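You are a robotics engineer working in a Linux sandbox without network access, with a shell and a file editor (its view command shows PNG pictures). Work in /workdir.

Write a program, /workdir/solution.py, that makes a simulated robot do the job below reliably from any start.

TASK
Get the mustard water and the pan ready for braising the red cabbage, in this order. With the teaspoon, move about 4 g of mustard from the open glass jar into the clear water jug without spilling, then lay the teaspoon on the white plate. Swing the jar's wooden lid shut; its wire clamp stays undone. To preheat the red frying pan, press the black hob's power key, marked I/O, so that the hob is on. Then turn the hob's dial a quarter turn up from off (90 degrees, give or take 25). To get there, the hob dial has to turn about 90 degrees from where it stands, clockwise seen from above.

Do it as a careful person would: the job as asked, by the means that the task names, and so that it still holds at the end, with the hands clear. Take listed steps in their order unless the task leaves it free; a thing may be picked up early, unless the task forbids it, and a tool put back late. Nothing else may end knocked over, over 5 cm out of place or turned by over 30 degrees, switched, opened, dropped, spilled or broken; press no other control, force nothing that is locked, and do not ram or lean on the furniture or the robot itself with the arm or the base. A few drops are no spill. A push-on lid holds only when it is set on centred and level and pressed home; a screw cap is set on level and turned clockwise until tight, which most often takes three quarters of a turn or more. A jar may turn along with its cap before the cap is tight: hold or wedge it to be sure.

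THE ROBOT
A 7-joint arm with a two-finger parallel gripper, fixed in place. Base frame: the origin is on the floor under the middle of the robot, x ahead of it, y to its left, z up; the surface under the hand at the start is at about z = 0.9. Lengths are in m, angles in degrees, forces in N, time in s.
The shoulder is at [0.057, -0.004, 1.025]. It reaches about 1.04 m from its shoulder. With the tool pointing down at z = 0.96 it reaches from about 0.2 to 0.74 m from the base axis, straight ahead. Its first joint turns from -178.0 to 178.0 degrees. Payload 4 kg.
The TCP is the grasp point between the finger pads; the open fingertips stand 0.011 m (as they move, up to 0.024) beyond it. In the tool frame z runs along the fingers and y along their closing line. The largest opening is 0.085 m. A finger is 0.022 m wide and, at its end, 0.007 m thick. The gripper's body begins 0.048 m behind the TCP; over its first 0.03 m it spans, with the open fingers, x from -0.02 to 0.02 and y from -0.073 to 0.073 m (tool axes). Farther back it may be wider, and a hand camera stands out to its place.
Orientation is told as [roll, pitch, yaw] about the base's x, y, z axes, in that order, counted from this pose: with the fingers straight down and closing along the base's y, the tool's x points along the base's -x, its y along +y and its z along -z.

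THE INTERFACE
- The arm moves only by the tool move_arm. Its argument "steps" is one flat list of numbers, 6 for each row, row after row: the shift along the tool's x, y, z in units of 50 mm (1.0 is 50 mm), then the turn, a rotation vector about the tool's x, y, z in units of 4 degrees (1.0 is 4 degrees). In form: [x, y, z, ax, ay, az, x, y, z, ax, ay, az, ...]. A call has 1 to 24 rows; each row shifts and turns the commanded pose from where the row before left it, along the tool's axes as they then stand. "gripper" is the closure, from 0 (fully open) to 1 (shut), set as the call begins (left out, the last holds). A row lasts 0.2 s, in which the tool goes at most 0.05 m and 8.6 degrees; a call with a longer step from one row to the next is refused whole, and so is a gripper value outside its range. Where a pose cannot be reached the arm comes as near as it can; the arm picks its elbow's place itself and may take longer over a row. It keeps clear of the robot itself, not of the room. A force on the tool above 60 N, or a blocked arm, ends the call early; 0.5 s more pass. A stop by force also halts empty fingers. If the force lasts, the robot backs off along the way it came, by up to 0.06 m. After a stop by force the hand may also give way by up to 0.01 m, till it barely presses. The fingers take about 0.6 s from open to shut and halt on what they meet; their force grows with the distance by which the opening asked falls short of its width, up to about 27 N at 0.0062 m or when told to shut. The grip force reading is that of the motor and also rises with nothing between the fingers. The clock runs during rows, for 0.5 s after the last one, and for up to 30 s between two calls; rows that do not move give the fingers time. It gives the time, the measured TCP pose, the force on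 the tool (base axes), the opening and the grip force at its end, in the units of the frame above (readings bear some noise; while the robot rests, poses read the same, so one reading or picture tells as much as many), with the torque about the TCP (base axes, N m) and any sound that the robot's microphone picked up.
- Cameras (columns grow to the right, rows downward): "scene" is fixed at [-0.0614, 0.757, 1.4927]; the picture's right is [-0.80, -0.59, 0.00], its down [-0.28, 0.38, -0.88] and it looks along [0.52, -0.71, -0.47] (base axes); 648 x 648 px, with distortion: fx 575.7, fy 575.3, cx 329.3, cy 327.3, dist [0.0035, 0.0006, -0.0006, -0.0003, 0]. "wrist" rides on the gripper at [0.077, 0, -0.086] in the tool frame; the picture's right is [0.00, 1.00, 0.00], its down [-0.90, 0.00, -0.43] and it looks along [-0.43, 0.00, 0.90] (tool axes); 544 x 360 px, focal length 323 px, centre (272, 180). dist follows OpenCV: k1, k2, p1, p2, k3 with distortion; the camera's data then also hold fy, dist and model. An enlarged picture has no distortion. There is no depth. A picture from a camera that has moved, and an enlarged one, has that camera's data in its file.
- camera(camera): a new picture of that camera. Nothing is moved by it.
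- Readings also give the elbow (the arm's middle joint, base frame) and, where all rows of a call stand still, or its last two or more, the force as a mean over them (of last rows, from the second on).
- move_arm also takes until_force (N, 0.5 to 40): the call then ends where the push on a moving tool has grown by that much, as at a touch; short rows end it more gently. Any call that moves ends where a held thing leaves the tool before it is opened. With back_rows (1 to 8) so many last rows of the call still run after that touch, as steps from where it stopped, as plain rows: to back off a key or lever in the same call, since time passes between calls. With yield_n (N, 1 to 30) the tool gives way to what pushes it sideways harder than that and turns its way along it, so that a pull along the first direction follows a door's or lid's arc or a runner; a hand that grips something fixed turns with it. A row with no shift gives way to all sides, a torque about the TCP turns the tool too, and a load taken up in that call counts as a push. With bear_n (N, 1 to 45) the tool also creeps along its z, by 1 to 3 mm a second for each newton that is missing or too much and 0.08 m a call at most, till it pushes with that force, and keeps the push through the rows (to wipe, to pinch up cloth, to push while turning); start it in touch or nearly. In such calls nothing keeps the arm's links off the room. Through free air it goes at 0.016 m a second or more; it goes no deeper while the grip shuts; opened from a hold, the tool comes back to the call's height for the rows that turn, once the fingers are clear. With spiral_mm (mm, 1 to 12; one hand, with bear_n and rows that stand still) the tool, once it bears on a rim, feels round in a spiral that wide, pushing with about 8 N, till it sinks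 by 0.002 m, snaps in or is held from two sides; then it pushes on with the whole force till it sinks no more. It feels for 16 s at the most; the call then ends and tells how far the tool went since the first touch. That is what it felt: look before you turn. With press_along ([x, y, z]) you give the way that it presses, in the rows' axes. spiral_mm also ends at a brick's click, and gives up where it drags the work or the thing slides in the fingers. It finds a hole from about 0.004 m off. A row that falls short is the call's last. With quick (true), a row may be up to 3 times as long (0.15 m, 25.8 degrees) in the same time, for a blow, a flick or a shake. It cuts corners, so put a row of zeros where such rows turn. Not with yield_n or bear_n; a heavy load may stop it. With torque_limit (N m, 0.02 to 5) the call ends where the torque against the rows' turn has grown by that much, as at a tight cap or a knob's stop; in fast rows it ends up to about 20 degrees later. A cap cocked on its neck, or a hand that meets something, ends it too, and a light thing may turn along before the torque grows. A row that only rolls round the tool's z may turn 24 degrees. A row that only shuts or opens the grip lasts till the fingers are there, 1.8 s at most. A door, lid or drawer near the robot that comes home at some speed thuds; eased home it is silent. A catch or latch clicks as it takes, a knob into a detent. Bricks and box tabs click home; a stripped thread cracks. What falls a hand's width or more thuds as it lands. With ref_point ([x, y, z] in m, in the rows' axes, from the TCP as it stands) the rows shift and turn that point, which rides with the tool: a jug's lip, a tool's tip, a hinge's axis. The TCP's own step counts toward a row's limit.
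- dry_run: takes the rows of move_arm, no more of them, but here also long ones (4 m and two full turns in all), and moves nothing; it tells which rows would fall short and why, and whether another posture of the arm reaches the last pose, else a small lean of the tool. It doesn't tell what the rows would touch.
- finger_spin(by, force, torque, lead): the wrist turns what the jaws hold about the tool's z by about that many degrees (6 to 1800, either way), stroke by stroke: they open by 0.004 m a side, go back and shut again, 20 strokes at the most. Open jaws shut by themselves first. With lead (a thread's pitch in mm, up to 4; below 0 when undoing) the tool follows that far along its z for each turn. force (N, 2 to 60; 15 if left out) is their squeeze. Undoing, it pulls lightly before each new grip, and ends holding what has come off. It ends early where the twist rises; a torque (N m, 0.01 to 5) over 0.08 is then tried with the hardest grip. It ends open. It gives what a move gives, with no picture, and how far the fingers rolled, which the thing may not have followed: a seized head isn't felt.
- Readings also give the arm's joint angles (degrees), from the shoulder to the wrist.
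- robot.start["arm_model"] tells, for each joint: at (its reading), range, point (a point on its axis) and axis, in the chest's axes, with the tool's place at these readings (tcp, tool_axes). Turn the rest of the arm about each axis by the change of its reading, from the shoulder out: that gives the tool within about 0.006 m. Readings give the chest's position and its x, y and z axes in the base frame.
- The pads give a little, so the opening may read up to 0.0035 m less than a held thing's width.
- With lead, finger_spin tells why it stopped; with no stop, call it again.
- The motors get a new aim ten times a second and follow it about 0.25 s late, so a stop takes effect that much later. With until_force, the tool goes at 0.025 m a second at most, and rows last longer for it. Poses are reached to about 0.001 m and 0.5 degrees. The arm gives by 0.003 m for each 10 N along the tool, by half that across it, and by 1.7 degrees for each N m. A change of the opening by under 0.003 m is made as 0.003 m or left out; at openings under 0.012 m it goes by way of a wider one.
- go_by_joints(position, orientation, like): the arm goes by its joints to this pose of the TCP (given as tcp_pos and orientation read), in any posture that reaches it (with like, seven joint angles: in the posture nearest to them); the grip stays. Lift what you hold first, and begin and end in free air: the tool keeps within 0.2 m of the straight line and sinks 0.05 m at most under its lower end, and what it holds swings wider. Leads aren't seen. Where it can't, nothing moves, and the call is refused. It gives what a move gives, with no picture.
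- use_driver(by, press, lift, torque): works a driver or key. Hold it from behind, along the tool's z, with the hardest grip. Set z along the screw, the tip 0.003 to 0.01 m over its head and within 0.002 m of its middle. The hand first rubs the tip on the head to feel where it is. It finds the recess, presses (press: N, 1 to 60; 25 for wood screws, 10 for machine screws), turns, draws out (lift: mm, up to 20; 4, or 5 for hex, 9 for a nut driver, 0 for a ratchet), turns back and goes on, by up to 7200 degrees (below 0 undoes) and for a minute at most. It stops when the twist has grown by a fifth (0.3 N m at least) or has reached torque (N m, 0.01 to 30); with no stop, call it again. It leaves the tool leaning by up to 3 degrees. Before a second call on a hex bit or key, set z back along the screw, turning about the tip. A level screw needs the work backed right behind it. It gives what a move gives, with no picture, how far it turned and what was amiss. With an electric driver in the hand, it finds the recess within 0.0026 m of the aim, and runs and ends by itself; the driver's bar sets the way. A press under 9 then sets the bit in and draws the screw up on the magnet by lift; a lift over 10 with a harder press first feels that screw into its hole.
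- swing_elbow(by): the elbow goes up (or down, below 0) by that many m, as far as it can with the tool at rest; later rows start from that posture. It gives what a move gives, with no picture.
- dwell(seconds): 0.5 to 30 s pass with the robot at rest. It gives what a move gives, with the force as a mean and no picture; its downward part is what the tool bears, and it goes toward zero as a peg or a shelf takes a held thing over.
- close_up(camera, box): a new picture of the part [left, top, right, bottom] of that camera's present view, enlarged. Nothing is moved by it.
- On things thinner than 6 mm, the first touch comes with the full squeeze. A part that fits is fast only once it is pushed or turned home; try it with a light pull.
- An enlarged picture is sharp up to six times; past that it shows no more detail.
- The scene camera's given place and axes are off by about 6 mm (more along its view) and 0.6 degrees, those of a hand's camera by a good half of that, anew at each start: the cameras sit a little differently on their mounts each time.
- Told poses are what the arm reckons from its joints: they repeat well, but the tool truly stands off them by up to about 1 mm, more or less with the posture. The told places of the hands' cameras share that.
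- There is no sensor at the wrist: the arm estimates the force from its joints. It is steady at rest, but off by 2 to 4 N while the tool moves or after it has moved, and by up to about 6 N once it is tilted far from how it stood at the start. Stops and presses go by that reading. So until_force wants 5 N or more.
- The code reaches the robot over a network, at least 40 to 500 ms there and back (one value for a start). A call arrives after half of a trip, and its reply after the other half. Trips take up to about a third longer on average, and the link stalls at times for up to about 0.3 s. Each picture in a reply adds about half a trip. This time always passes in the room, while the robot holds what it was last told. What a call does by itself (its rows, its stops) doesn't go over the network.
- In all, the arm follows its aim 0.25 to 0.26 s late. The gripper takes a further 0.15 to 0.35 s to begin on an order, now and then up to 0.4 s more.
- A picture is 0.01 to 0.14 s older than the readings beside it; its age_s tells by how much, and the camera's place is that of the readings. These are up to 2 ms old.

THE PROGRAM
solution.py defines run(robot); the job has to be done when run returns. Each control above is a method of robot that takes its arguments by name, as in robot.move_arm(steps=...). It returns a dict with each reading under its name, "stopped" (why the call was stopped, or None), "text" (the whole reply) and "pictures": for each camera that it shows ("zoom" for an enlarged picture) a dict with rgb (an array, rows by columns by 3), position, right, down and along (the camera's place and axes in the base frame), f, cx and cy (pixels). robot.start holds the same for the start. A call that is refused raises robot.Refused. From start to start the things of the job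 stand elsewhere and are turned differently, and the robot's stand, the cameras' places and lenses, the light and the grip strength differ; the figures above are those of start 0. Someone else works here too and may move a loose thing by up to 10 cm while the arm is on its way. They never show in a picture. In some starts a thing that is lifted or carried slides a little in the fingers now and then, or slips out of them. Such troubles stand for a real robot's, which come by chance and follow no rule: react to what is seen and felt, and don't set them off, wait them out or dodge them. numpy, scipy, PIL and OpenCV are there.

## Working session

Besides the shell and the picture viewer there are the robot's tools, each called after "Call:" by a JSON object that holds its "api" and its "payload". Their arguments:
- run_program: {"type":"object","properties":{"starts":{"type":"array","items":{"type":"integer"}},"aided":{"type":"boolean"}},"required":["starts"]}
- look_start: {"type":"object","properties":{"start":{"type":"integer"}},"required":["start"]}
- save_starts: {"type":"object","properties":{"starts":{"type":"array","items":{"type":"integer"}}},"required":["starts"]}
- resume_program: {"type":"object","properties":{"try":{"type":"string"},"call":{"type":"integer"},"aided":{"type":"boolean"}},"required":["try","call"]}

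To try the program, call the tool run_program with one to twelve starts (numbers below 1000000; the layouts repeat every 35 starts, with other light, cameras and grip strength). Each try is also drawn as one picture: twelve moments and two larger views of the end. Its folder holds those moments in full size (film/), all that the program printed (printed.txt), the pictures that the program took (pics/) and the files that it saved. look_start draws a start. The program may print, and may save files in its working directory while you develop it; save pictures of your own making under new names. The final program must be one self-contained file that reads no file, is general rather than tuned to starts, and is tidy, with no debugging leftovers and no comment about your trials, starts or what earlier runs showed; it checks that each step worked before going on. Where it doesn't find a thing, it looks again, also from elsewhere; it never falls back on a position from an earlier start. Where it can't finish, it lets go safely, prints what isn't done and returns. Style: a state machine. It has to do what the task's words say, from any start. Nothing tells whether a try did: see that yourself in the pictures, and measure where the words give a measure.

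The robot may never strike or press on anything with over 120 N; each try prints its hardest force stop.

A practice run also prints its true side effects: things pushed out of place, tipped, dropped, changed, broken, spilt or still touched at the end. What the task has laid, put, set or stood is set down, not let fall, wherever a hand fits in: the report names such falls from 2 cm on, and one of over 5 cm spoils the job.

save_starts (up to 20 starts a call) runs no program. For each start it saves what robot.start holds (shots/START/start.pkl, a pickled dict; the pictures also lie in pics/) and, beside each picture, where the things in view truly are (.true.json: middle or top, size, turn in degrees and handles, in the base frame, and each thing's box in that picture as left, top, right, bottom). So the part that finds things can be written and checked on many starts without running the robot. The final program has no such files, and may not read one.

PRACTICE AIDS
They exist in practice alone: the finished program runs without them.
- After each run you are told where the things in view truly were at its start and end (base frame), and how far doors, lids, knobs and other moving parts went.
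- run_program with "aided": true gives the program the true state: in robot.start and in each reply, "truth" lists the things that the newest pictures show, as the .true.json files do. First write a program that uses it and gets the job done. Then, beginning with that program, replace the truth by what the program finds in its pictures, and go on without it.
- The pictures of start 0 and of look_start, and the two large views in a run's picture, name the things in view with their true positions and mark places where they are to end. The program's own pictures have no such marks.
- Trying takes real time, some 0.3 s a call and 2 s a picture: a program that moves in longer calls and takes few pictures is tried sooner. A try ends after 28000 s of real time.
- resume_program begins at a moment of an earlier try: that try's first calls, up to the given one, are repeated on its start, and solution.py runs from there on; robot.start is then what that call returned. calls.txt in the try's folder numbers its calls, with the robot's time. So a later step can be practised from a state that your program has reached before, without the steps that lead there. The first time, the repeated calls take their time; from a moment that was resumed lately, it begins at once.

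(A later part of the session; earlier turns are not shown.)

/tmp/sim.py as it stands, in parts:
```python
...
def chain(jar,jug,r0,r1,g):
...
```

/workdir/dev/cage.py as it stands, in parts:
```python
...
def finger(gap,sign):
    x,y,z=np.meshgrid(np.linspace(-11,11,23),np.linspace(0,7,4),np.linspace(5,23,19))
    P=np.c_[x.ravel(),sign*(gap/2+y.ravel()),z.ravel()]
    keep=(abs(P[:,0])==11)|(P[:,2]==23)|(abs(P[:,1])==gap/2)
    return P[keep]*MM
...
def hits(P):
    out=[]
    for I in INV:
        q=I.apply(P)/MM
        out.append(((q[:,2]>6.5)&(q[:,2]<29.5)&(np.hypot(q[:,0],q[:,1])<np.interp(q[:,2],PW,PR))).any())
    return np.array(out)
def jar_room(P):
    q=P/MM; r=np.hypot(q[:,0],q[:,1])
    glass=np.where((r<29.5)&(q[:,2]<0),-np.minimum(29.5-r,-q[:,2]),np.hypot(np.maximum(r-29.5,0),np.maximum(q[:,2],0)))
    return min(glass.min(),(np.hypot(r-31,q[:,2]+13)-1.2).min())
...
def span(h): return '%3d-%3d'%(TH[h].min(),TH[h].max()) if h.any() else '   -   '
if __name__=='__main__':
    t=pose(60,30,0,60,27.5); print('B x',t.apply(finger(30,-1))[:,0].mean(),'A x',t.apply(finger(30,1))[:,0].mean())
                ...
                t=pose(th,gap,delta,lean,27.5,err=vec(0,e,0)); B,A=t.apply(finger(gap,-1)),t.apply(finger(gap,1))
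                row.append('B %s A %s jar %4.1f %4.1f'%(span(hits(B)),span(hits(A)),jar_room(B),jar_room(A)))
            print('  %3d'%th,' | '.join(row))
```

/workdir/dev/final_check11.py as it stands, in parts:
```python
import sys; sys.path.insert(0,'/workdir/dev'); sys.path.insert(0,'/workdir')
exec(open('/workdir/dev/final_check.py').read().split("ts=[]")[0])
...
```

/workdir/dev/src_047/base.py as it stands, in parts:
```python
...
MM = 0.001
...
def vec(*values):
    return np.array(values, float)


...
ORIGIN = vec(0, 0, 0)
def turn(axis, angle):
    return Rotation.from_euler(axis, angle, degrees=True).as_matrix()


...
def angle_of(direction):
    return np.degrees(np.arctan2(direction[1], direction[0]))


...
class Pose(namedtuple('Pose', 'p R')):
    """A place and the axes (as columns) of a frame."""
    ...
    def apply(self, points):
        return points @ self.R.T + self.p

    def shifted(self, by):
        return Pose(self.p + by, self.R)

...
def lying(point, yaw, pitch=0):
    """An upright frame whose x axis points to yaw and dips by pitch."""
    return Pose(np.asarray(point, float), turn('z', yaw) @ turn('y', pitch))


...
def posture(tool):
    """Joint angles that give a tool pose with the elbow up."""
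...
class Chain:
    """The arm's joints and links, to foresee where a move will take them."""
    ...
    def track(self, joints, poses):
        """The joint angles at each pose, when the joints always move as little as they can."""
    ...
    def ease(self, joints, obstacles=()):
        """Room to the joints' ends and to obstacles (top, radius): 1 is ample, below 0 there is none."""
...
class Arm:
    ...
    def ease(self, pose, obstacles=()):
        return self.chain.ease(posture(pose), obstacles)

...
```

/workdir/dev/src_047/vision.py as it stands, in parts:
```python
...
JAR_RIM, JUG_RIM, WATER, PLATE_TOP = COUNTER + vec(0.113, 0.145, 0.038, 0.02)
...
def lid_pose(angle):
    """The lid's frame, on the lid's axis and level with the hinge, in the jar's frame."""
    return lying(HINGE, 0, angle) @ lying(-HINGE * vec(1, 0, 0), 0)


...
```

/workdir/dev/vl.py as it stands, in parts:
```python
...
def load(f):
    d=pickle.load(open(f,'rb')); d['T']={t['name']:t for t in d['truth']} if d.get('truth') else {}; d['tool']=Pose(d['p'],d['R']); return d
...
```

Call:
{"api": "run_program", "payload": {"starts": [805,806,807,808,809,810,811,812,813,814,815,816], "aided": true}}

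```text
start 805: the program ran to its end; ended at 39 s after 11 calls; force stops 0; side effects: none; picture: runs/069_start805/film.png
truly, at the start (base frame, m): teaspoon middle [0.26, 0.294, 0.907], turned -101.0 degrees; clip-top mustard jar middle [0.65, 0.351, 0.957], turned -76.0 degrees; water jug middle [0.329, 0.067, 0.972], turned -115.0 degrees; side plate middle [0.344, -0.195, 0.91], turned 3.0 degrees; wooden jar lid middle [0.67, 0.272, 1.022], turned to 125.0 degrees (shut 0.0, open 125.0); hob power key middle [0.587, -0.145, 0.952], slid to -0.0 (shut 0.0, open 0.002); hob dial middle [0.587, -0.335, 0.965], turned to 0.0 degrees (shut 0.0, open 235.0); silicone turner middle [0.647, -0.015, 0.908], turned 180.0 degrees
truly, at the end (base frame, m): teaspoon middle [0.26, 0.294, 0.907], turned -101.0 degrees; clip-top mustard jar middle [0.65, 0.351, 0.957], turned -76.0 degrees; water jug middle [0.329, 0.067, 0.972], turned -115.0 degrees; side plate middle [0.344, -0.195, 0.91], turned 3.0 degrees; wooden jar lid middle [0.65, 0.35, 1.021], turned to -0.0 degrees (shut 0.0, open 125.0); hob power key middle [0.587, -0.145, 0.952], slid to -0.0 (shut 0.0, open 0.002); hob dial middle [0.587, -0.335, 0.965], turned to 0.0 degrees (shut 0.0, open 235.0); wire clamp lever middle [0.638, 0.401, 1.017], turned to 153.4 degrees (shut 0.0, open 155.0); wire clamp loop middle [0.635, 0.413, 1.006], turned to 235.0 degrees (shut 0.0, open 235.0); wire clamp bow middle [0.632, 0.427, 1.006], slid to -0.0 (shut 0.0, open 0.009); hot dog bun middle [0.656, 0.24, 0.931]; heap of mustard middle [0.592, 0.291, 0.927]; frankfurter sausage middle [0.65, 0.247, 0.927]; little mustard dish middle [0.592, 0.29, 0.918], turned -105.0 degrees; burlap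 cloth middle [0.664, 0.329, 0.901], its own corners [[0.467, 0.436, 0.901], [0.617, 0.109, 0.901], [0.862, 0.222, 0.901], [0.715, 0.55, 0.901]], 100% lying open; silicone turner middle [0.647, -0.015, 0.908], turned 180.0 degrees
truly, parts that move: wooden jar lid turns from 0 (shut) to 125 (open) degrees: 125 at the start, -0 to 125 on the way, -0 at the end; hob power key slides from 0 (shut) to 2 (open) mm: -0 at the start, -0 to -0 on the way, -0 at the end; hob dial turns from 0 (shut) to 235 (open) degrees: 0 at the start, 0 to 0 on the way, 0 at the end; wire clamp lever turns from 0 (shut) to 155 (open) degrees: 155 at the start, 153.4 to 155 on the way, 153.4 at the end; wire clamp loop turns from 0 (shut) to 235 (open) degrees: 235 at the start, 235 to 235 on the way, 235 at the end; wire clamp bow slides from 0 (shut) to 9 (open) mm: -0 at the start, -0 to -0 on the way, -0 at the end

start 806: the program ran to its end; ended at 34 s after 11 calls; force stops 0; side effects: none; picture: runs/069_start806/film.png
truly, at the start (base frame, m): teaspoon middle [0.329, 0.429, 0.907], turned 22.0 degrees; clip-top mustard jar middle [0.65, 0.351, 0.957], turned -76.0 degrees; water jug middle [0.32, 0.128, 0.972], turned -171.0 degrees; side plate middle [0.38, -0.205, 0.91], turned -172.0 degrees; wooden jar lid middle [0.67, 0.272, 1.022], turned to 125.0 degrees (shut 0.0, open 125.0); hob power key middle [0.587, -0.145, 0.952], slid to -0.0 (shut 0.0, open 0.002); hob dial middle [0.587, -0.335, 0.965], turned to 0.0 degrees (shut 0.0, open 235.0); silicone turner middle [0.647, -0.015, 0.908], turned 180.0 degrees
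truly, at the end (base frame, m): teaspoon middle [0.329, 0.429, 0.907], turned 22.0 degrees; clip-top mustard jar middle [0.65, 0.351, 0.957], turned -75.0 degrees; water jug middle [0.32, 0.128, 0.972], turned -171.0 degrees; side plate middle [0.38, -0.205, 0.91], turned -172.0 degrees; wooden jar lid middle [0.65, 0.35, 1.021], turned to -0.0 degrees (shut 0.0, open 125.0); hob power key middle [0.587, -0.145, 0.952], slid to -0.0 (shut 0.0, open 0.002); hob dial middle [0.587, -0.335, 0.965], turned to 0.0 degrees (shut 0.0, open 235.0); wire clamp lever middle [0.637, 0.401, 1.017], turned to 153.3 degrees (shut 0.0, open 155.0); wire clamp loop middle [0.634, 0.413, 1.005], turned to 235.0 degrees (shut 0.0, open 235.0); wire clamp bow middle [0.63, 0.427, 1.006], slid to -0.0 (shut 0.0, open 0.009); heap of mustard middle [0.596, 0.301, 0.927]; hot dog bun middle [0.656, 0.24, 0.931]; frankfurter sausage middle [0.65, 0.247, 0.927]; little mustard dish middle [0.596, 0.3, 0.918], turned -84.0 degrees; burlap cloth middle [0.664, 0.329, 0.901], its own corners [[0.467, 0.436, 0.901], [0.617, 0.109, 0.901], [0.862, 0.222, 0.901], [0.715, 0.55, 0.901]], 100% lying open; silicone turner middle [0.647, -0.015, 0.908], turned 180.0 degrees
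truly, parts that move: wooden jar lid turns from 0 (shut) to 125 (open) degrees: 125 at the start, -0 to 125 on the way, -0 at the end; hob power key slides from 0 (shut) to 2 (open) mm: -0 at the start, -0 to -0 on the way, -0 at the end; hob dial turns from 0 (shut) to 235 (open) degrees: 0 at the start, 0 to 0 on the way, 0 at the end; wire clamp lever turns from 0 (shut) to 155 (open) degrees: 155 at the start, 153.3 to 155 on the way, 153.3 at the end; wire clamp loop turns from 0 (shut) to 235 (open) degrees: 235 at the start, 235 to 235 on the way, 235 at the end; wire clamp bow slides from 0 (shut) to 9 (open) mm: -0 at the start, -0 to -0 on the way, -0 at the end

start 807: the program ran to its end; ended at 35 s after 11 calls; force stops 0; side effects: none; picture: runs/069_start807/film.png
truly, at the start (base frame, m): teaspoon middle [0.296, 0.474, 0.907], turned -48.0 degrees; clip-top mustard jar middle [0.65, 0.351, 0.957], turned -76.0 degrees; water jug middle [0.316, 0.108, 0.972], turned -161.0 degrees; side plate middle [0.348, -0.113, 0.91], turned -91.0 degrees; wooden jar lid middle [0.67, 0.272, 1.022], turned to 125.0 degrees (shut 0.0, open 125.0); hob power key middle [0.587, -0.145, 0.952], slid to -0.0 (shut 0.0, open 0.002); hob dial middle [0.587, -0.335, 0.965], turned to 0.0 degrees (shut 0.0, open 235.0); silicone turner middle [0.647, -0.015, 0.908], turned 180.0 degrees; heap of mustard middle [0.595, 0.294, 0.927]; little mustard dish middle [0.595, 0.293, 0.918], turned -92.0 degrees; hot dog bun middle [0.656, 0.24, 0.931]; frankfurter sausage middle [0.65, 0.247, 0.927]
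truly, at the end (base frame, m): teaspoon middle [0.296, 0.474, 0.907], turned -48.0 degrees; clip-top mustard jar middle [0.65, 0.351, 0.957], turned -76.0 degrees; water jug middle [0.316, 0.108, 0.972], turned -161.0 degrees; side plate middle [0.348, -0.113, 0.91], turned -91.0 degrees; wooden jar lid middle [0.65, 0.35, 1.021], turned to -0.0 degrees (shut 0.0, open 125.0); hob dial middle [0.587, -0.335, 0.965], turned to 0.0 degrees (shut 0.0, open 235.0); wire clamp lever middle [0.637, 0.401, 1.017], turned to 153.8 degrees (shut 0.0, open 155.0); wire clamp loop middle [0.635, 0.413, 1.006], turned to 235.0 degrees (shut 0.0, open 235.0); wire clamp bow middle [0.631, 0.427, 1.006], slid to -0.0 (shut 0.0, open 0.009); heap of mustard middle [0.595, 0.293, 0.927]; hot dog bun middle [0.656, 0.24, 0.931]; frankfurter sausage middle [0.65, 0.247, 0.927]; little mustard dish middle [0.595, 0.293, 0.918], turned -95.0 degrees; burlap cloth middle [0.664, 0.329, 0.901], its own corners [[0.467, 0.436, 0.901], [0.617, 0.109, 0.901], [0.862, 0.222, 0.901], [0.715, 0.55, 0.901]], 100% lying open; silicone turner middle [0.647, -0.015, 0.908], turned 180.0 degrees
truly, parts that move: wooden jar lid turns from 0 (shut) to 125 (open) degrees: 125 at the start, -0 to 125 on the way, -0 at the end; hob power key slides from 0 (shut) to 2 (open) mm: -0 at the start, -0 to -0 on the way, -0 at the end; hob dial turns from 0 (shut) to 235 (open) degrees: 0 at the start, 0 to 0 on the way, 0 at the end; wire clamp lever turns from 0 (shut) to 155 (open) degrees: 155 at the start, 153.8 to 155 on the way, 153.8 at the end; wire clamp loop turns from 0 (shut) to 235 (open) degrees: 235 at the start, 235 to 235 on the way, 235 at the end; wire clamp bow slides from 0 (shut)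 to 9 (open) mm: -0 at the start, -0 to -0 on the way, -0 at the end

start 808: the program ran to its end; ended at 33 s after 11 calls; force stops 0; side effects: none; picture: runs/069_start808/film.png
truly, at the start (base frame, m): teaspoon middle [0.283, 0.319, 0.907], turned 121.0 degrees; clip-top mustard jar middle [0.65, 0.351, 0.957], turned -76.0 degrees; water jug middle [0.344, 0.088, 0.972], turned -54.0 degrees; side plate middle [0.36, -0.311, 0.91], turned -38.0 degrees; wooden jar lid middle [0.67, 0.272, 1.022], turned to 125.0 degrees (shut 0.0, open 125.0); hob power key middle [0.587, -0.145, 0.952], slid to -0.0 (shut 0.0, open 0.002); hob dial middle [0.587, -0.335, 0.965], turned to 0.0 degrees (shut 0.0, open 235.0); silicone turner middle [0.647, -0.015, 0.908], turned 180.0 degrees; heap of mustard middle [0.595, 0.294, 0.927]; hot dog bun middle [0.656, 0.24, 0.931]; little mustard dish middle [0.595, 0.293, 0.918], turned -92.0 degrees; frankfurter sausage middle [0.65, 0.247, 0.927]
truly, at the end (base frame, m): teaspoon middle [0.283, 0.319, 0.907], turned 121.0 degrees; clip-top mustard jar middle [0.65, 0.351, 0.957], turned -75.0 degrees; water jug middle [0.344, 0.088, 0.972], turned -54.0 degrees; side plate middle [0.36, -0.311, 0.91], turned -38.0 degrees; wooden jar lid middle [0.65, 0.35, 1.021], turned to -0.0 degrees (shut 0.0, open 125.0); hob power key middle [0.587, -0.145, 0.952], slid to -0.0 (shut 0.0, open 0.002); hob dial middle [0.587, -0.335, 0.965], turned to 0.0 degrees (shut 0.0, open 235.0); wire clamp lever middle [0.637, 0.401, 1.017], turned to 153.8 degrees (shut 0.0, open 155.0); wire clamp loop middle [0.633, 0.413, 1.006], turned to 235.0 degrees (shut 0.0, open 235.0); wire clamp bow middle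 [0.63, 0.427, 1.007], slid to -0.0 (shut 0.0, open 0.009); heap of mustard middle [0.595, 0.293, 0.927]; hot dog bun middle [0.656, 0.24, 0.931]; frankfurter sausage middle [0.65, 0.247, 0.927]; little mustard dish middle [0.595, 0.293, 0.918], turned -97.0 degrees; burlap cloth middle [0.664, 0.329, 0.901], its own corners [[0.467, 0.436, 0.901], [0.617, 0.109, 0.901], [0.862, 0.222, 0.901], [0.715, 0.55, 0.901]], 100% lying open; silicone turner middle [0.647, -0.015, 0.908], turned 180.0 degrees
truly, parts that move: wooden jar lid turns from 0 (shut) to 125 (open) degrees: 125 at the start, -0 to 125 on the way, -0 at the end; hob power key slides from 0 (shut) to 2 (open) mm: -0 at the start, -0 to -0 on the way, -0 at the end; hob dial turns from 0 (shut) to 235 (open) degrees: 0 at the start, 0 to 0 on the way, 0 at the end; wire clamp lever turns from 0 (shut) to 155 (open) degrees: 155 at the start, 153.8 to 155 on the way, 153.8 at the end; wire clamp loop turns from 0 (shut) to 235 (open) degrees: 235 at the start, 235 to 235 on the way, 235 at the end; wire clamp bow slides from 0 (shut) to 9 (open) mm: -0 at the start, -0 to -0 on the way, -0 at the end

start 809: the program ran to its end; ended at 41 s after 11 calls; force stops 0; side effects: none; picture: runs/069_start809/film.png
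truly, at the start (base frame, m): teaspoon middle [0.372, 0.604, 0.907], turned 148.0 degrees; clip-top mustard jar middle [0.65, 0.401, 0.957], turned -76.0 degrees; water jug middle [0.378, 0.202, 0.972], turned 1.0 degrees; side plate middle [0.4, -0.192, 0.91], turned -25.0 degrees; wooden jar lid middle [0.67, 0.322, 1.022], turned to 125.0 degrees (shut 0.0, open 125.0); hob power key middle [0.587, -0.095, 0.952], slid to -0.0 (shut 0.0, open 0.002); hob dial middle [0.587, -0.285, 0.965], turned to 0.0 degrees (shut 0.0, open 235.0); silicone turner middle [0.647, 0.035, 0.908], turned -180.0 degrees
truly, at the end (base frame, m): teaspoon middle [0.372, 0.604, 0.907], turned 148.0 degrees; clip-top mustard jar middle [0.65, 0.401, 0.957], turned -76.0 degrees; water jug middle [0.378, 0.202, 0.972], turned 1.0 degrees; side plate middle [0.4, -0.192, 0.91], turned -25.0 degrees; wooden jar lid middle [0.65, 0.4, 1.021], turned to -0.0 degrees (shut 0.0, open 125.0); hob power key middle [0.587, -0.095, 0.952], slid to -0.0 (shut 0.0, open 0.002); hob dial middle [0.587, -0.285, 0.965], turned to 0.0 degrees (shut 0.0, open 235.0); wire clamp lever middle [0.637, 0.451, 1.017], turned to 153.3 degrees (shut 0.0, open 155.0); wire clamp loop middle [0.634, 0.463, 1.005], turned to 235.0 degrees (shut 0.0, open 235.0); wire clamp bow middle [0.63, 0.477, 1.006], slid to -0.0 (shut 0.0, open 0.009); heap of mustard middle [0.607, 0.349, 0.927]; hot dog bun middle [0.656, 0.29, 0.931]; frankfurter sausage middle [0.65, 0.297, 0.927]; little mustard dish middle [0.607, 0.349, 0.918], turned -114.0 degrees; burlap cloth middle [0.664, 0.379, 0.901], its own corners [[0.467, 0.486, 0.901], [0.617, 0.159, 0.901], [0.862, 0.272, 0.901], [0.715, 0.6, 0.901]], 100% lying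 open; silicone turner middle [0.647, 0.035, 0.908], turned -180.0 degrees
truly, parts that move: wooden jar lid turns from 0 (shut) to 125 (open) degrees: 125 at the start, -0 to 125 on the way, -0 at the end; hob power key slides from 0 (shut) to 2 (open) mm: -0 at the start, -0 to -0 on the way, -0 at the end; hob dial turns from 0 (shut) to 235 (open) degrees: 0 at the start, 0 to 0 on the way, 0 at the end; wire clamp lever turns from 0 (shut) to 155 (open) degrees: 155 at the start, 153.3 to 155 on the way, 153.3 at the end; wire clamp loop turns from 0 (shut) to 235 (open) degrees: 235 at the start, 235 to 235 on the way, 235 at the end; wire clamp bow slides from 0 (shut) to 9 (open) mm: -0 at the start, -0 to -0 on the way, -0 at the end

start 810: the program ran to its end; ended at 34 s after 11 calls; force stops 0; side effects: none; picture: runs/069_start810/film.png
truly, at the start (base frame, m): teaspoon middle [0.416, 0.401, 0.907], turned -95.0 degrees; clip-top mustard jar middle [0.7, 0.351, 0.957], turned -76.0 degrees; water jug middle [0.352, 0.007, 0.972], turned 100.0 degrees; side plate middle [0.439, -0.278, 0.91], turned -144.0 degrees; wooden jar lid middle [0.72, 0.272, 1.022], turned to 125.0 degrees (shut 0.0, open 125.0); hob power key middle [0.637, -0.145, 0.952], slid to -0.0 (shut 0.0, open 0.002); hob dial middle [0.637, -0.335, 0.965], turned to 0.0 degrees (shut 0.0, open 235.0); silicone turner middle [0.697, -0.015, 0.908], turned 180.0 degrees
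truly, at the end (base frame, m): teaspoon middle [0.416, 0.401, 0.907], turned -95.0 degrees; clip-top mustard jar middle [0.7, 0.351, 0.957], turned -76.0 degrees; water jug middle [0.352, 0.007, 0.972], turned 100.0 degrees; side plate middle [0.439, -0.278, 0.91], turned -144.0 degrees; wooden jar lid middle [0.7, 0.35, 1.021], turned to -0.0 degrees (shut 0.0, open 125.0); hob power key middle [0.637, -0.145, 0.952], slid to -0.0 (shut 0.0, open 0.002); hob dial middle [0.637, -0.335, 0.965], turned to 0.0 degrees (shut 0.0, open 235.0); wire clamp lever middle [0.687, 0.401, 1.017], turned to 153.8 degrees (shut 0.0, open 155.0); wire clamp loop middle [0.684, 0.413, 1.006], turned to 235.0 degrees (shut 0.0, open 235.0); wire clamp bow middle [0.681, 0.427, 1.007], slid to -0.0 (shut 0.0, open 0.009); heap of mustard middle [0.645, 0.294, 0.927]; hot dog bun middle [0.706, 0.24, 0.931]; frankfurter sausage middle [0.7, 0.247, 0.927]; little mustard dish middle [0.645, 0.293, 0.918], turned -97.0 degrees; burlap cloth middle [0.714, 0.329, 0.901], its own corners [[0.517, 0.436, 0.901], [0.667, 0.109, 0.901], [0.912, 0.222, 0.901], [0.765, 0.55, 0.901]], 100% lying open; red cabbage shred middle [0.976, 0.099, 0.938], turned -142.0 degrees
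truly, parts that move: wooden jar lid turns from 0 (shut) to 125 (open) degrees: 125 at the start, -0 to 125 on the way, -0 at the end; hob power key slides from 0 (shut) to 2 (open) mm: -0 at the start, -0 to -0 on the way, -0 at the end; hob dial turns from 0 (shut) to 235 (open) degrees: 0 at the start, 0 to 0 on the way, 0 at the end; wire clamp lever turns from 0 (shut) to 155 (open) degrees: 155 at the start, 153.8 to 155 on the way, 153.8 at the end; wire clamp loop turns from 0 (shut) to 235 (open) degrees: 235 at the start, 235 to 235 on the way, 235 at the end; wire clamp bow slides from 0 (shut) to 9 (open) mm: -0 at the start, -0 to -0 on the way, -0 at the end

start 811: the program ran to its end; ended at 34 s after 11 calls; force stops 0; side effects: none; picture: runs/069_start811/film.png
truly, at the start (base frame, m): teaspoon middle [0.299, 0.5, 0.907], turned -66.0 degrees; clip-top mustard jar middle [0.65, 0.401, 0.957], turned -76.0 degrees; water jug middle [0.318, 0.043, 0.972], turned -23.0 degrees; side plate middle [0.364, -0.321, 0.91], turned 33.0 degrees; wooden jar lid middle [0.67, 0.322, 1.022], turned to 125.0 degrees (shut 0.0, open 125.0); hob power key middle [0.587, -0.095, 0.952], slid to -0.0 (shut 0.0, open 0.002); hob dial middle [0.587, -0.285, 0.965], turned to 0.0 degrees (shut 0.0, open 235.0); silicone turner middle [0.648, 0.035, 0.908], turned 180.0 degrees
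truly, at the end (base frame, m): teaspoon middle [0.299, 0.5, 0.907], turned -66.0 degrees; clip-top mustard jar middle [0.65, 0.401, 0.957], turned -77.0 degrees; water jug middle [0.318, 0.043, 0.972], turned -23.0 degrees; side plate middle [0.364, -0.321, 0.91], turned 33.0 degrees; wooden jar lid middle [0.651, 0.4, 1.021], turned to -0.0 degrees (shut 0.0, open 125.0); hob dial middle [0.587, -0.285, 0.965], turned to 0.0 degrees (shut 0.0, open 235.0); wire clamp lever middle [0.638, 0.451, 1.017], turned to 153.8 degrees (shut 0.0, open 155.0); wire clamp loop middle [0.635, 0.463, 1.006], turned to 235.0 degrees (shut 0.0, open 235.0); wire clamp bow middle [0.632, 0.477, 1.007], slid to -0.0 (shut 0.0, open 0.009); heap of mustard middle [0.595, 0.343, 0.927]; hot dog bun middle [0.656, 0.29, 0.931]; frankfurter sausage middle [0.65, 0.297, 0.927]; little mustard dish middle [0.595, 0.342, 0.918], turned -103.0 degrees; burlap cloth middle [0.664, 0.379, 0.901], its own corners [[0.467, 0.486, 0.901], [0.617, 0.159, 0.901], [0.862, 0.272, 0.901], [0.715, 0.6, 0.901]], 100% lying open; silicone turner middle [0.648, 0.035, 0.908], turned 180.0 degrees
truly, parts that move: wooden jar lid turns from 0 (shut) to 125 (open) degrees: 125 at the start, -0 to 125 on the way, -0 at the end; hob power key slides from 0 (shut) to 2 (open) mm: -0 at the start, -0 to -0 on the way, -0 at the end; hob dial turns from 0 (shut) to 235 (open) degrees: 0 at the start, 0 to 0 on the way, 0 at the end; wire clamp lever turns from 0 (shut) to 155 (open) degrees: 155 at the start, 153.8 to 155 on the way, 153.8 at the end; wire clamp loop turns from 0 (shut) to 235 (open) degrees: 235 at the start, 235 to 235 on the way, 235 at the end; wire clamp bow slides from 0 (shut) to 9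 (open) mm: -0 at the start, -0 to -0 on the way, -0 at the end

start 812: the program ran to its end; ended at 33 s after 11 calls; force stops 0; side effects: none; picture: runs/069_start812/film.png
truly, at the start (base frame, m): teaspoon middle [0.241, 0.399, 0.907], turned 85.0 degrees; clip-top mustard jar middle [0.65, 0.351, 0.957], turned -76.0 degrees; water jug middle [0.334, 0.111, 0.972], turned 121.0 degrees; side plate middle [0.362, -0.226, 0.91], turned 35.0 degrees; wooden jar lid middle [0.67, 0.272, 1.022], turned to 125.0 degrees (shut 0.0, open 125.0); hob power key middle [0.587, -0.145, 0.952], slid to -0.0 (shut 0.0, open 0.002); hob dial middle [0.587, -0.335, 0.965], turned to 0.0 degrees (shut 0.0, open 235.0); silicone turner middle [0.647, -0.015, 0.908], turned 180.0 degrees
truly, at the end (base frame, m): teaspoon middle [0.241, 0.399, 0.907], turned 85.0 degrees; clip-top mustard jar middle [0.65, 0.351, 0.957], turned -75.0 degrees; water jug middle [0.334, 0.111, 0.972], turned 121.0 degrees; side plate middle [0.362, -0.226, 0.91], turned 35.0 degrees; wooden jar lid middle [0.65, 0.35, 1.021], turned to -0.0 degrees (shut 0.0, open 125.0); hob dial middle [0.587, -0.335, 0.965], turned to 0.0 degrees (shut 0.0, open 235.0); wire clamp lever middle [0.636, 0.401, 1.017], turned to 153.8 degrees (shut 0.0, open 155.0); wire clamp loop middle [0.633, 0.413, 1.006], turned to 235.0 degrees (shut 0.0, open 235.0); wire clamp bow middle [0.63, 0.427, 1.007], slid to -0.0 (shut 0.0, open 0.009); heap of mustard middle [0.595, 0.293, 0.927]; hot dog bun middle [0.656, 0.24, 0.931]; frankfurter sausage middle [0.65, 0.247, 0.927]; little mustard dish middle [0.595, 0.293, 0.918], turned -99.0 degrees; burlap cloth middle [0.664, 0.329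, 0.901], its own corners [[0.467, 0.436, 0.901], [0.617, 0.109, 0.901], [0.862, 0.222, 0.901], [0.715, 0.55, 0.901]], 100% lying open; silicone turner middle [0.647, -0.015, 0.908], turned 180.0 degrees; red cabbage shred middle [0.925, 0.078, 0.959], turned -137.0 degrees
truly, parts that move: wooden jar lid turns from 0 (shut) to 125 (open) degrees: 125 at the start, -0 to 125 on the way, -0 at the end; hob power key slides from 0 (shut) to 2 (open) mm: -0 at the start, -0 to -0 on the way, -0 at the end; hob dial turns from 0 (shut) to 235 (open) degrees: 0 at the start, 0 to 0 on the way, 0 at the end; wire clamp lever turns from 0 (shut) to 155 (open) degrees: 155 at the start, 153.8 to 155 on the way, 153.8 at the end; wire clamp loop turns from 0 (shut) to 235 (open) degrees: 235 at the start, 235 to 235 on the way, 235 at the end; wire clamp bow slides from 0 (shut) to 9 (open) mm: -0 at the start, -0 to -0 on the way, -0 at the end

start 813: the program ran to its end; ended at 34 s after 11 calls; force stops 0; side effects: none; picture: runs/069_start813/film.png
truly, at the start (base frame, m): teaspoon middle [0.232, 0.472, 0.907], turned 56.0 degrees; clip-top mustard jar middle [0.65, 0.401, 0.957], turned -76.0 degrees; water jug middle [0.346, 0.157, 0.972], turned 158.0 degrees; side plate middle [0.35, -0.187, 0.91], turned 99.0 degrees; wooden jar lid middle [0.67, 0.322, 1.022], turned to 125.0 degrees (shut 0.0, open 125.0); hob power key middle [0.587, -0.095, 0.952], slid to -0.0 (shut 0.0, open 0.002); hob dial middle [0.587, -0.285, 0.965], turned to 0.0 degrees (shut 0.0, open 235.0); silicone turner middle [0.648, 0.035, 0.908], turned 180.0 degrees
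truly, at the end (base frame, m): teaspoon middle [0.232, 0.472, 0.907], turned 56.0 degrees; clip-top mustard jar middle [0.65, 0.401, 0.957], turned -76.0 degrees; water jug middle [0.346, 0.157, 0.972], turned 158.0 degrees; side plate middle [0.35, -0.187, 0.91], turned 99.0 degrees; wooden jar lid middle [0.65, 0.4, 1.021], turned to -0.0 degrees (shut 0.0, open 125.0); hob power key middle [0.587, -0.095, 0.952], slid to -0.0 (shut 0.0, open 0.002); hob dial middle [0.587, -0.285, 0.965], turned to 0.0 degrees (shut 0.0, open 235.0); wire clamp lever middle [0.637, 0.451, 1.017], turned to 153.8 degrees (shut 0.0, open 155.0); wire clamp loop middle [0.634, 0.463, 1.006], turned to 235.0 degrees (shut 0.0, open 235.0); wire clamp bow middle [0.631, 0.477, 1.007], slid to -0.0 (shut 0.0, open 0.009); heap of mustard middle [0.595, 0.343, 0.927]; hot dog bun middle [0.656, 0.29, 0.931]; frankfurter sausage middle [0.65, 0.297, 0.927]; little mustard dish middle [0.594, 0.343, 0.918], turned -97.0 degrees; burlap cloth middle [0.664, 0.379, 0.901], its own corners [[0.467, 0.486, 0.901], [0.617, 0.159, 0.901], [0.862, 0.272, 0.901], [0.715, 0.6, 0.901]], 100% lying open; silicone turner middle [0.648, 0.035, 0.908], turned 180.0 degrees
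truly, parts that move: wooden jar lid turns from 0 (shut) to 125 (open) degrees: 125 at the start, -0 to 125 on the way, -0 at the end; hob power key slides from 0 (shut) to 2 (open) mm: -0 at the start, -0 to -0 on the way, -0 at the end; hob dial turns from 0 (shut) to 235 (open) degrees: 0 at the start, 0 to 0 on the way, 0 at the end; wire clamp lever turns from 0 (shut) to 155 (open) degrees: 155 at the start, 153.8 to 155 on the way, 153.8 at the end; wire clamp loop turns from 0 (shut) to 235 (open) degrees: 235 at the start, 235 to 235 on the way, 235 at the end; wire clamp bow slides from 0 (shut) to 9 (open) mm: -0 at the start, -0 to -0 on the way, -0 at the end

start 814: the program ran to its end; ended at 29 s after 10 calls; force stops 0; side effects: none; picture: runs/069_start814/film.png
truly, at the start (base frame, m): teaspoon middle [0.406, 0.401, 0.907], turned 96.0 degrees; clip-top mustard jar middle [0.65, 0.351, 0.957], turned -76.0 degrees; water jug middle [0.366, 0.105, 0.972], turned -94.0 degrees; side plate middle [0.371, -0.192, 0.91], turned 174.0 degrees; wooden jar lid middle [0.67, 0.272, 1.022], turned to 125.0 degrees (shut 0.0, open 125.0); hob power key middle [0.587, -0.145, 0.952], slid to -0.0 (shut 0.0, open 0.002); hob dial middle [0.587, -0.335, 0.965], turned to 0.0 degrees (shut 0.0, open 235.0); heap of mustard middle [0.595, 0.294, 0.927]; little mustard dish middle [0.595, 0.293, 0.918], turned -92.0 degrees; frankfurter sausage middle [0.65, 0.247, 0.927]; wire clamp lever middle [0.637, 0.401, 1.017], turned to 155.0 degrees (shut 0.0, open 155.0); hot dog bun middle [0.656, 0.24, 0.931]; wire clamp bow middle [0.63, 0.427, 1.007], slid to -0.0 (shut 0.0, open 0.009)
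truly, at the end (base frame, m): teaspoon middle [0.406, 0.401, 0.907], turned 96.0 degrees; clip-top mustard jar middle [0.65, 0.351, 0.957], turned -75.0 degrees; water jug middle [0.366, 0.105, 0.972], turned -94.0 degrees; side plate middle [0.371, -0.192, 0.91], turned 174.0 degrees; wooden jar lid middle [0.65, 0.35, 1.021], turned to -0.0 degrees (shut 0.0, open 125.0); hob power key middle [0.587, -0.145, 0.952], slid to -0.0 (shut 0.0, open 0.002); hob dial middle [0.587, -0.335, 0.965], turned to 0.0 degrees (shut 0.0, open 235.0); wire clamp lever middle [0.636, 0.401, 1.017], turned to 153.9 degrees (shut 0.0, open 155.0); wire clamp loop middle [0.633, 0.412, 1.006], turned to 235.0 degrees (shut 0.0, open 235.0); wire clamp bow middle [0.629, 0.426, 1.007], slid to -0.0 (shut 0.0, open 0.009); heap of mustard middle [0.595, 0.293, 0.927]; hot dog bun middle [0.656, 0.24, 0.931]; frankfurter sausage middle [0.65, 0.247, 0.927]; little mustard dish middle [0.595, 0.293, 0.918], turned -98.0 degrees; burlap cloth middle [0.664, 0.329, 0.901], its own corners [[0.467, 0.436, 0.901], [0.617, 0.109, 0.901], [0.862, 0.222, 0.901], [0.715, 0.55, 0.901]], 100% lying open; silicone turner middle [0.647, -0.015, 0.908], turned 180.0 degrees
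truly, parts that move: wooden jar lid turns from 0 (shut) to 125 (open) degrees: 125 at the start, -0 to 125 on the way, -0 at the end; hob power key slides from 0 (shut) to 2 (open) mm: -0 at the start, -0 to -0 on the way, -0 at the end; hob dial turns from 0 (shut) to 235 (open) degrees: 0 at the start, 0 to 0 on the way, 0 at the end; wire clamp lever turns from 0 (shut) to 155 (open) degrees: 155 at the start, 153.9 to 155 on the way, 153.9 at the end; wire clamp bow slides from 0 (shut) to 9 (open) mm: -0 at the start, -0 to -0 on the way, -0 at the end; wire clamp loop turns from 0 (shut) to 235 (open) degrees: 235 at the start, 235 to 235 on the way, 235 at the end

start 815: the program ran to its end; ended at 30 s after 10 calls; force stops 0; side effects: none; picture: runs/069_start815/film.png
truly, at the start (base frame, m): teaspoon middle [0.343, 0.405, 0.907], turned 142.0 degrees; clip-top mustard jar middle [0.65, 0.351, 0.957], turned -76.0 degrees; water jug middle [0.327, 0.206, 0.972], turned -13.0 degrees; side plate middle [0.393, -0.252, 0.91], turned 13.0 degrees; wooden jar lid middle [0.67, 0.272, 1.022], turned to 125.0 degrees (shut 0.0, open 125.0); hob power key middle [0.587, -0.145, 0.952], slid to -0.0 (shut 0.0, open 0.002); hob dial middle [0.587, -0.335, 0.965], turned to 0.0 degrees (shut 0.0, open 235.0); heap of mustard middle [0.595, 0.294, 0.927]; wire clamp lever middle [0.637, 0.401, 1.017], turned to 155.0 degrees (shut 0.0, open 155.0); little mustard dish middle [0.595, 0.293, 0.918], turned -92.0 degrees; wire clamp loop middle [0.634, 0.413, 1.006], turned to 235.0 degrees (shut 0.0, open 235.0); wire clamp bow middle [0.63, 0.427, 1.007], slid to -0.0 (shut 0.0, open 0.009)
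truly, at the end (base frame, m): teaspoon middle [0.343, 0.405, 0.907], turned 142.0 degrees; clip-top mustard jar middle [0.65, 0.351, 0.957], turned -76.0 degrees; water jug middle [0.327, 0.206, 0.972], turned -13.0 degrees; side plate middle [0.393, -0.252, 0.91], turned 13.0 degrees; wooden jar lid middle [0.65, 0.35, 1.021], turned to -0.0 degrees (shut 0.0, open 125.0); hob power key middle [0.587, -0.145, 0.952], slid to -0.0 (shut 0.0, open 0.002); hob dial middle [0.587, -0.335, 0.965], turned to 0.0 degrees (shut 0.0, open 235.0); wire clamp lever middle [0.637, 0.401, 1.017], turned to 153.9 degrees (shut 0.0, open 155.0); wire clamp loop middle [0.634, 0.413, 1.006], turned to 235.0 degrees (shut 0.0, open 235.0); wire clamp bow middle [0.631, 0.427, 1.007], slid to -0.0 (shut 0.0, open 0.009); heap of mustard middle [0.595, 0.294, 0.927]; hot dog bun middle [0.656, 0.24, 0.931]; frankfurter sausage middle [0.65, 0.247, 0.927]; little mustard dish middle [0.595, 0.293, 0.918], turned -95.0 degrees; burlap cloth middle [0.664, 0.329, 0.901], its own corners [[0.467, 0.436, 0.901], [0.617, 0.109, 0.901], [0.862, 0.222, 0.901], [0.715, 0.55, 0.901]], 100% lying open; red cabbage shred middle [0.926, 0.099, 0.938], turned -142.0 degrees
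truly, parts that move: wooden jar lid turns from 0 (shut) to 125 (open) degrees: 125 at the start, -0 to 125 on the way, -0 at the end; hob power key slides from 0 (shut) to 2 (open) mm: -0 at the start, -0 to -0 on the way, -0 at the end; hob dial turns from 0 (shut) to 235 (open) degrees: 0 at the start, 0 to 0 on the way, 0 at the end; wire clamp lever turns from 0 (shut) to 155 (open) degrees: 155 at the start, 153.9 to 155 on the way, 153.9 at the end; wire clamp loop turns from 0 (shut) to 235 (open) degrees: 235 at the start, 235 to 235 on the way, 235 at the end; wire clamp bow slides from 0 (shut) to 9 (open) mm: -0 at the start, -0 to -0 on the way, -0 at the end

start 816: the program ran to its end; ended at 31 s after 11 calls; force stops 0; side effects: none; picture: runs/069_start816/film.png
truly, at the start (base frame, m): teaspoon middle [0.435, 0.257, 0.907], turned -21.0 degrees; clip-top mustard jar middle [0.7, 0.301, 0.957], turned -76.0 degrees; water jug middle [0.343, -0.015, 0.972], turned -101.0 degrees; side plate middle [0.437, -0.247, 0.91], turned -99.0 degrees; wooden jar lid middle [0.72, 0.222, 1.022], turned to 125.0 degrees (shut 0.0, open 125.0); hob power key middle [0.637, -0.195, 0.952], slid to -0.0 (shut 0.0, open 0.002); hob dial middle [0.637, -0.385, 0.965], turned to 0.0 degrees (shut 0.0, open 235.0); heap of mustard middle [0.645, 0.244, 0.927]; little mustard dish middle [0.645, 0.243, 0.918], turned -92.0 degrees; wire clamp lever middle [0.687, 0.351, 1.017], turned to 155.0 degrees (shut 0.0, open 155.0); frankfurter sausage middle [0.7, 0.197, 0.927]; hot dog bun middle [0.706, 0.19, 0.931]
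truly, at the end (base frame, m): teaspoon middle [0.435, 0.257, 0.907], turned -21.0 degrees; clip-top mustard jar middle [0.7, 0.301, 0.957], turned -75.0 degrees; water jug middle [0.343, -0.015, 0.972], turned -101.0 degrees; side plate middle [0.437, -0.247, 0.91], turned -99.0 degrees; wooden jar lid middle [0.7, 0.3, 1.021], turned to -0.0 degrees (shut 0.0, open 125.0); hob power key middle [0.637, -0.195, 0.952], slid to -0.0 (shut 0.0, open 0.002); hob dial middle [0.637, -0.385, 0.965], turned to 0.0 degrees (shut 0.0, open 235.0); wire clamp lever middle [0.687, 0.351, 1.017], turned to 153.4 degrees (shut 0.0, open 155.0); wire clamp loop middle [0.684, 0.363, 1.006], turned to 235.0 degrees (shut 0.0, open 235.0); wire clamp bow middle [0.68, 0.377, 1.006], slid to -0.0 (shut 0.0, open 0.009); hot dog bun middle [0.706, 0.19, 0.931]; heap of mustard middle [0.639, 0.249, 0.927]; frankfurter sausage middle [0.7, 0.197, 0.927]; little mustard dish middle [0.64, 0.249, 0.918], turned -17.0 degrees; burlap cloth middle [0.714, 0.279, 0.901], its own corners [[0.517, 0.386, 0.901], [0.667, 0.059, 0.901], [0.912, 0.172, 0.901], [0.765, 0.5, 0.901]], 100% lying open; silicone turner middle [0.697, -0.065, 0.908], turned 180.0 degrees
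truly, parts that move: wooden jar lid turns from 0 (shut) to 125 (open) degrees: 125 at the start, -0 to 125 on the way, -0 at the end; hob power key slides from 0 (shut) to 2 (open) mm: -0 at the start, -0 to -0 on the way, -0 at the end; hob dial turns from 0 (shut) to 235 (open) degrees: 0 at the start, 0 to 0 on the way, 0 at the end; wire clamp lever turns from 0 (shut) to 155 (open) degrees: 155 at the start, 153.4 to 155 on the way, 153.4 at the end; wire clamp bow slides from 0 (shut) to 9 (open) mm: -0 at the start, -0 to -0 on the way, -0 at the end; wire clamp loop turns from 0 (shut) to 235 (open) degrees: 235 at the start, 235 to 235 on the way, 235 at the end
```

```bash
cd /workdir && cp final_047.py solution.py; cat > dev/lidsum.sh <<'E'
for r in /workdir/runs/$1*; do echo "$(basename $r) $(grep -a 'PEEK' $r/log.txt | sed 's/PEEK //; s/ fresh//g; s/ t [0-9.]*//' | tr '\n' '|') $(grep -ac thud $r/log.txt) thud $(grep -a TROUBLE $r/log.txt)"; done
E
sh dev/lidsum.sh 069
```

```text
069_start805 before lid 126 dish -92.0 [0.595, 0.293, 0.918] jar [0.65, 0.351, 0.957] -76.0|end lid -0 dish -96.0 [0.592, 0.29, 0.918] jar [0.65, 0.351, 0.957] -76.0| 1 thud 
069_start806 before lid 126 dish -92.0 [0.595, 0.293, 0.918] jar [0.65, 0.351, 0.957] -76.0|end lid -0 dish -44.0 [0.598, 0.299, 0.918] jar [0.65, 0.351, 0.957] -75.0| 1 thud 
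069_start807 before lid 126 dish -92.0 [0.595, 0.293, 0.918] jar [0.65, 0.351, 0.957] -76.0|end lid -0 dish -95.0 [0.595, 0.293, 0.918] jar [0.65, 0.351, 0.957] -76.0| 1 thud 
069_start808 before lid 126 dish -92.0 [0.595, 0.293, 0.918] jar [0.65, 0.351, 0.957] -76.0|end lid -0 dish -97.0 [0.595, 0.293, 0.918] jar [0.65, 0.351, 0.957] -75.0| 1 thud 
069_start809 before lid 126 dish -92.0 [0.595, 0.343, 0.918] jar [0.65, 0.401, 0.957] -76.0|end lid -0 dish -69.0 [0.607, 0.347, 0.918] jar [0.65, 0.401, 0.957] -76.0| 1 thud 
069_start810 before lid 126 dish -92.0 [0.645, 0.293, 0.918] jar [0.7, 0.351, 0.957] -76.0|end lid -0 dish -97.0 [0.645, 0.293, 0.918] jar [0.7, 0.351, 0.957] -76.0| 1 thud 
069_start811 before lid 126 dish -92.0 [0.595, 0.343, 0.918] jar [0.65, 0.401, 0.957] -76.0|end lid -0 dish -103.0 [0.595, 0.342, 0.918] jar [0.65, 0.401, 0.957] -77.0| 1 thud 
069_start812 before lid 126 dish -92.0 [0.595, 0.293, 0.918] jar [0.65, 0.351, 0.957] -76.0|end lid -0 dish -99.0 [0.595, 0.293, 0.918] jar [0.65, 0.351, 0.957] -75.0| 1 thud 
069_start813 before lid 126 dish -92.0 [0.595, 0.343, 0.918] jar [0.65, 0.401, 0.957] -76.0|end lid -0 dish -97.0 [0.594, 0.343, 0.918] jar [0.65, 0.401, 0.957] -76.0| 1 thud 
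069_start814 before lid 126 dish -92.0 [0.595, 0.293, 0.918] jar [0.65, 0.351, 0.957] -76.0|end lid -0 dish -98.0 [0.595, 0.293, 0.918] jar [0.65, 0.351, 0.957] -75.0| 1 thud 
069_start815 before lid 126 dish -92.0 [0.595, 0.293, 0.918] jar [0.65, 0.351, 0.957] -76.0|end lid -0 dish -95.0 [0.595, 0.293, 0.918] jar [0.65, 0.351, 0.957] -76.0| 1 thud 
069_start816 before lid 126 dish -92.0 [0.645, 0.243, 0.918] jar [0.7, 0.301, 0.957] -76.0|end lid -0 dish -5.0 [0.64, 0.249, 0.918] jar [0.7, 0.301, 0.957] -75.0| 1 thud 
```

```bash
cd /workdir && cat > dev/cage2.py <<'E'
import sys; sys.path.insert(0,'/workdir'); sys.path.insert(0,'/workdir/dev')
from cage import *
import pickle,glob
def astride(jar,angle,r,gap,phi,psi,tau,fix,w,side=1):
    # tool axes in the lid's frame
    R=turn('z',90-psi)@turn('y',tau)@np.array([[0,0,1],[1,0,0],[0,1,0.]])
    R=(jar@lid_pose(max(angle,fix))).R@R
    point=(jar@lid_pose(angle)).apply(vec(-r*np.sin(np.radians(phi)),-r*np.cos(np.radians(phi)),w)*MM)
    return Pose(point-R@vec(11,-gap/2,23)*MM,R)
J=Pose(ORIGIN,np.eye(3))
def table(gap,phi,psi,tau,fix):
    print('gap',gap,'phi',phi,'psi',psi,'tau',tau,'fix',fix)
    for th,r,w in ((125,27,6),(50,27,6),(40,27,6),(30,27,6),(20,27,6),(12,27,8),(0,29,13),(0,31,12)):
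        row=[]
        for e in (0,-1.5,1.5):
            t=astride(J,th,r,gap,phi,psi,tau,fix,w).shifted(vec(0.6*e,0.8*e,0)*MM); B,A=t.apply(finger(gap,-1)),t.apply(finger(gap,1))
            row.append('B %s A %s jar %4.1f'%(span(hits(B)),span(hits(A)),jar_room(B)))
        print('  %3d'%th,' | '.join(row),'lean %.0f yaw %.0f'%(np.degrees(np.arccos(-t.R[2,2])),angle_of(t.R[:,2])),'camz %.2f'%t.R[2,0])
if __name__=='__main__':
    start=pickle.load(open(sorted(glob.glob('/workdir/shots/*/start.pkl'))[0],'rb')); chain=Chain(start)
    for psi,tau,fix in product((35,45,55,65),(0,10,20),(45,30,20)):
        out=[]
        for xy in ((0.65,0.15),(0.65,0.35),(0.7,0.3),(0.7,0.45),(0.6,0.3),(0.75,0.4)):
            jar=lying(vec(*xy,JAR_RIM),-75.5); P=[astride(jar,a,27,30,45,psi,tau,fix,6) for a in range(125,-1,-5)]
            Q=chain.track(posture(P[0]),P); out.append(min(chain.ease(q) for q in Q))
        print(psi,tau,fix,np.round(out,1),'lean %.0f..%.0f'%tuple(np.degrees(np.arccos(-p.R[2,2])) for p in (P[0],P[-1])))
E
python3 dev/cage2.py
```

```text
35 0 45 [-0.3  0.5  1.   1.  -1.   1. ] lean 62..66
35 0 30 [-0.3  0.4  1.   1.  -1.   1. ] lean 62..73
35 0 20 [-0.3  0.3  1.   1.  -1.   1. ] lean 62..79
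35 10 45 [ 0.2  1.   1.   1.  -0.4  1. ] lean 69..59
35 10 30 [ 0.2  1.   0.7  1.  -0.7  1. ] lean 69..64
35 10 20 [ 0.2  1.   0.5  0.9 -0.8  1. ] lean 69..69
35 20 45 [ 1.   0.8  1.   1.  -0.   1. ] lean 76..51
35 20 30 [ 1.   0.4  1.   1.  -0.5  1. ] lean 76..56
35 20 20 [ 0.9  0.3  1.   1.  -0.7  1. ] lean 76..60
45 0 45 [0.9 0.6 1.  1.  0.2 1. ] lean 55..60
45 0 30 [ 0.6  0.4  0.9  1.  -0.   1. ] lean 55..69
45 0 20 [ 0.4  0.4  0.8  1.  -0.   1. ] lean 55..76
45 10 45 [1.  1.  1.  1.  0.8 1. ] lean 62..52
45 10 30 [1.  0.8 1.  1.  0.4 1. ] lean 62..60
45 10 20 [0.7 0.6 1.  1.  0.3 1. ] lean 62..66
45 20 45 [1. 1. 1. 1. 1. 1.] lean 70..45
45 20 30 [1. 1. 1. 1. 1. 1.] lean 70..51
45 20 20 [1.  1.  1.  1.  0.9 1. ] lean 70..57
55 0 45 [1.  1.  1.  0.2 1.  0.6] lean 48..55
55 0 30 [ 1.   1.   1.  -2.2  1.   0.1] lean 48..66
55 0 20 [ 1.   1.   1.  -3.4  1.  -0.5] lean 48..74
55 10 45 [1.  1.  1.  0.7 1.  0.9] lean 56..46
55 10 30 [ 1.   1.   1.  -0.2  1.   0.3] lean 56..56
55 10 20 [ 1.   1.   1.  -2.4  1.  -0.1] lean 56..64
55 20 45 [1. 1. 1. 1. 1. 1.] lean 64..38
55 20 30 [1.  1.  1.  0.1 1.  0.4] lean 64..47
55 20 20 [ 1.   1.   1.  -2.   1.  -0.1] lean 64..54
65 0 45 [ 1.   1.   1.  -9.4  1.  -4.9] lean 42..50
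65 0 30 [   1.     1.     1.  -102.1    1.   -10. ] lean 42..63
65 0 20 [  1.    1.    1.  -64.7   1.   -8.4] lean 42..72
65 10 45 [  1.    1.    1.  -92.5   1.   -4.9] lean 51..41
65 10 30 [   1.     1.     1.  -232.3    1.  -147.9] lean 51..53
65 10 20 [   1.     1.     1.  -104.4    1.  -119.4] lean 51..62
65 20 45 [ 1.   1.   1.  -3.7  1.  -3.8] lean 60..32
65 20 30 [ 1.   1.   1.  -4.9  1.  -5.7] lean 60..44
65 20 20 [  1.    1.    1.  -79.8   1.   -6.1] lean 60..52
```

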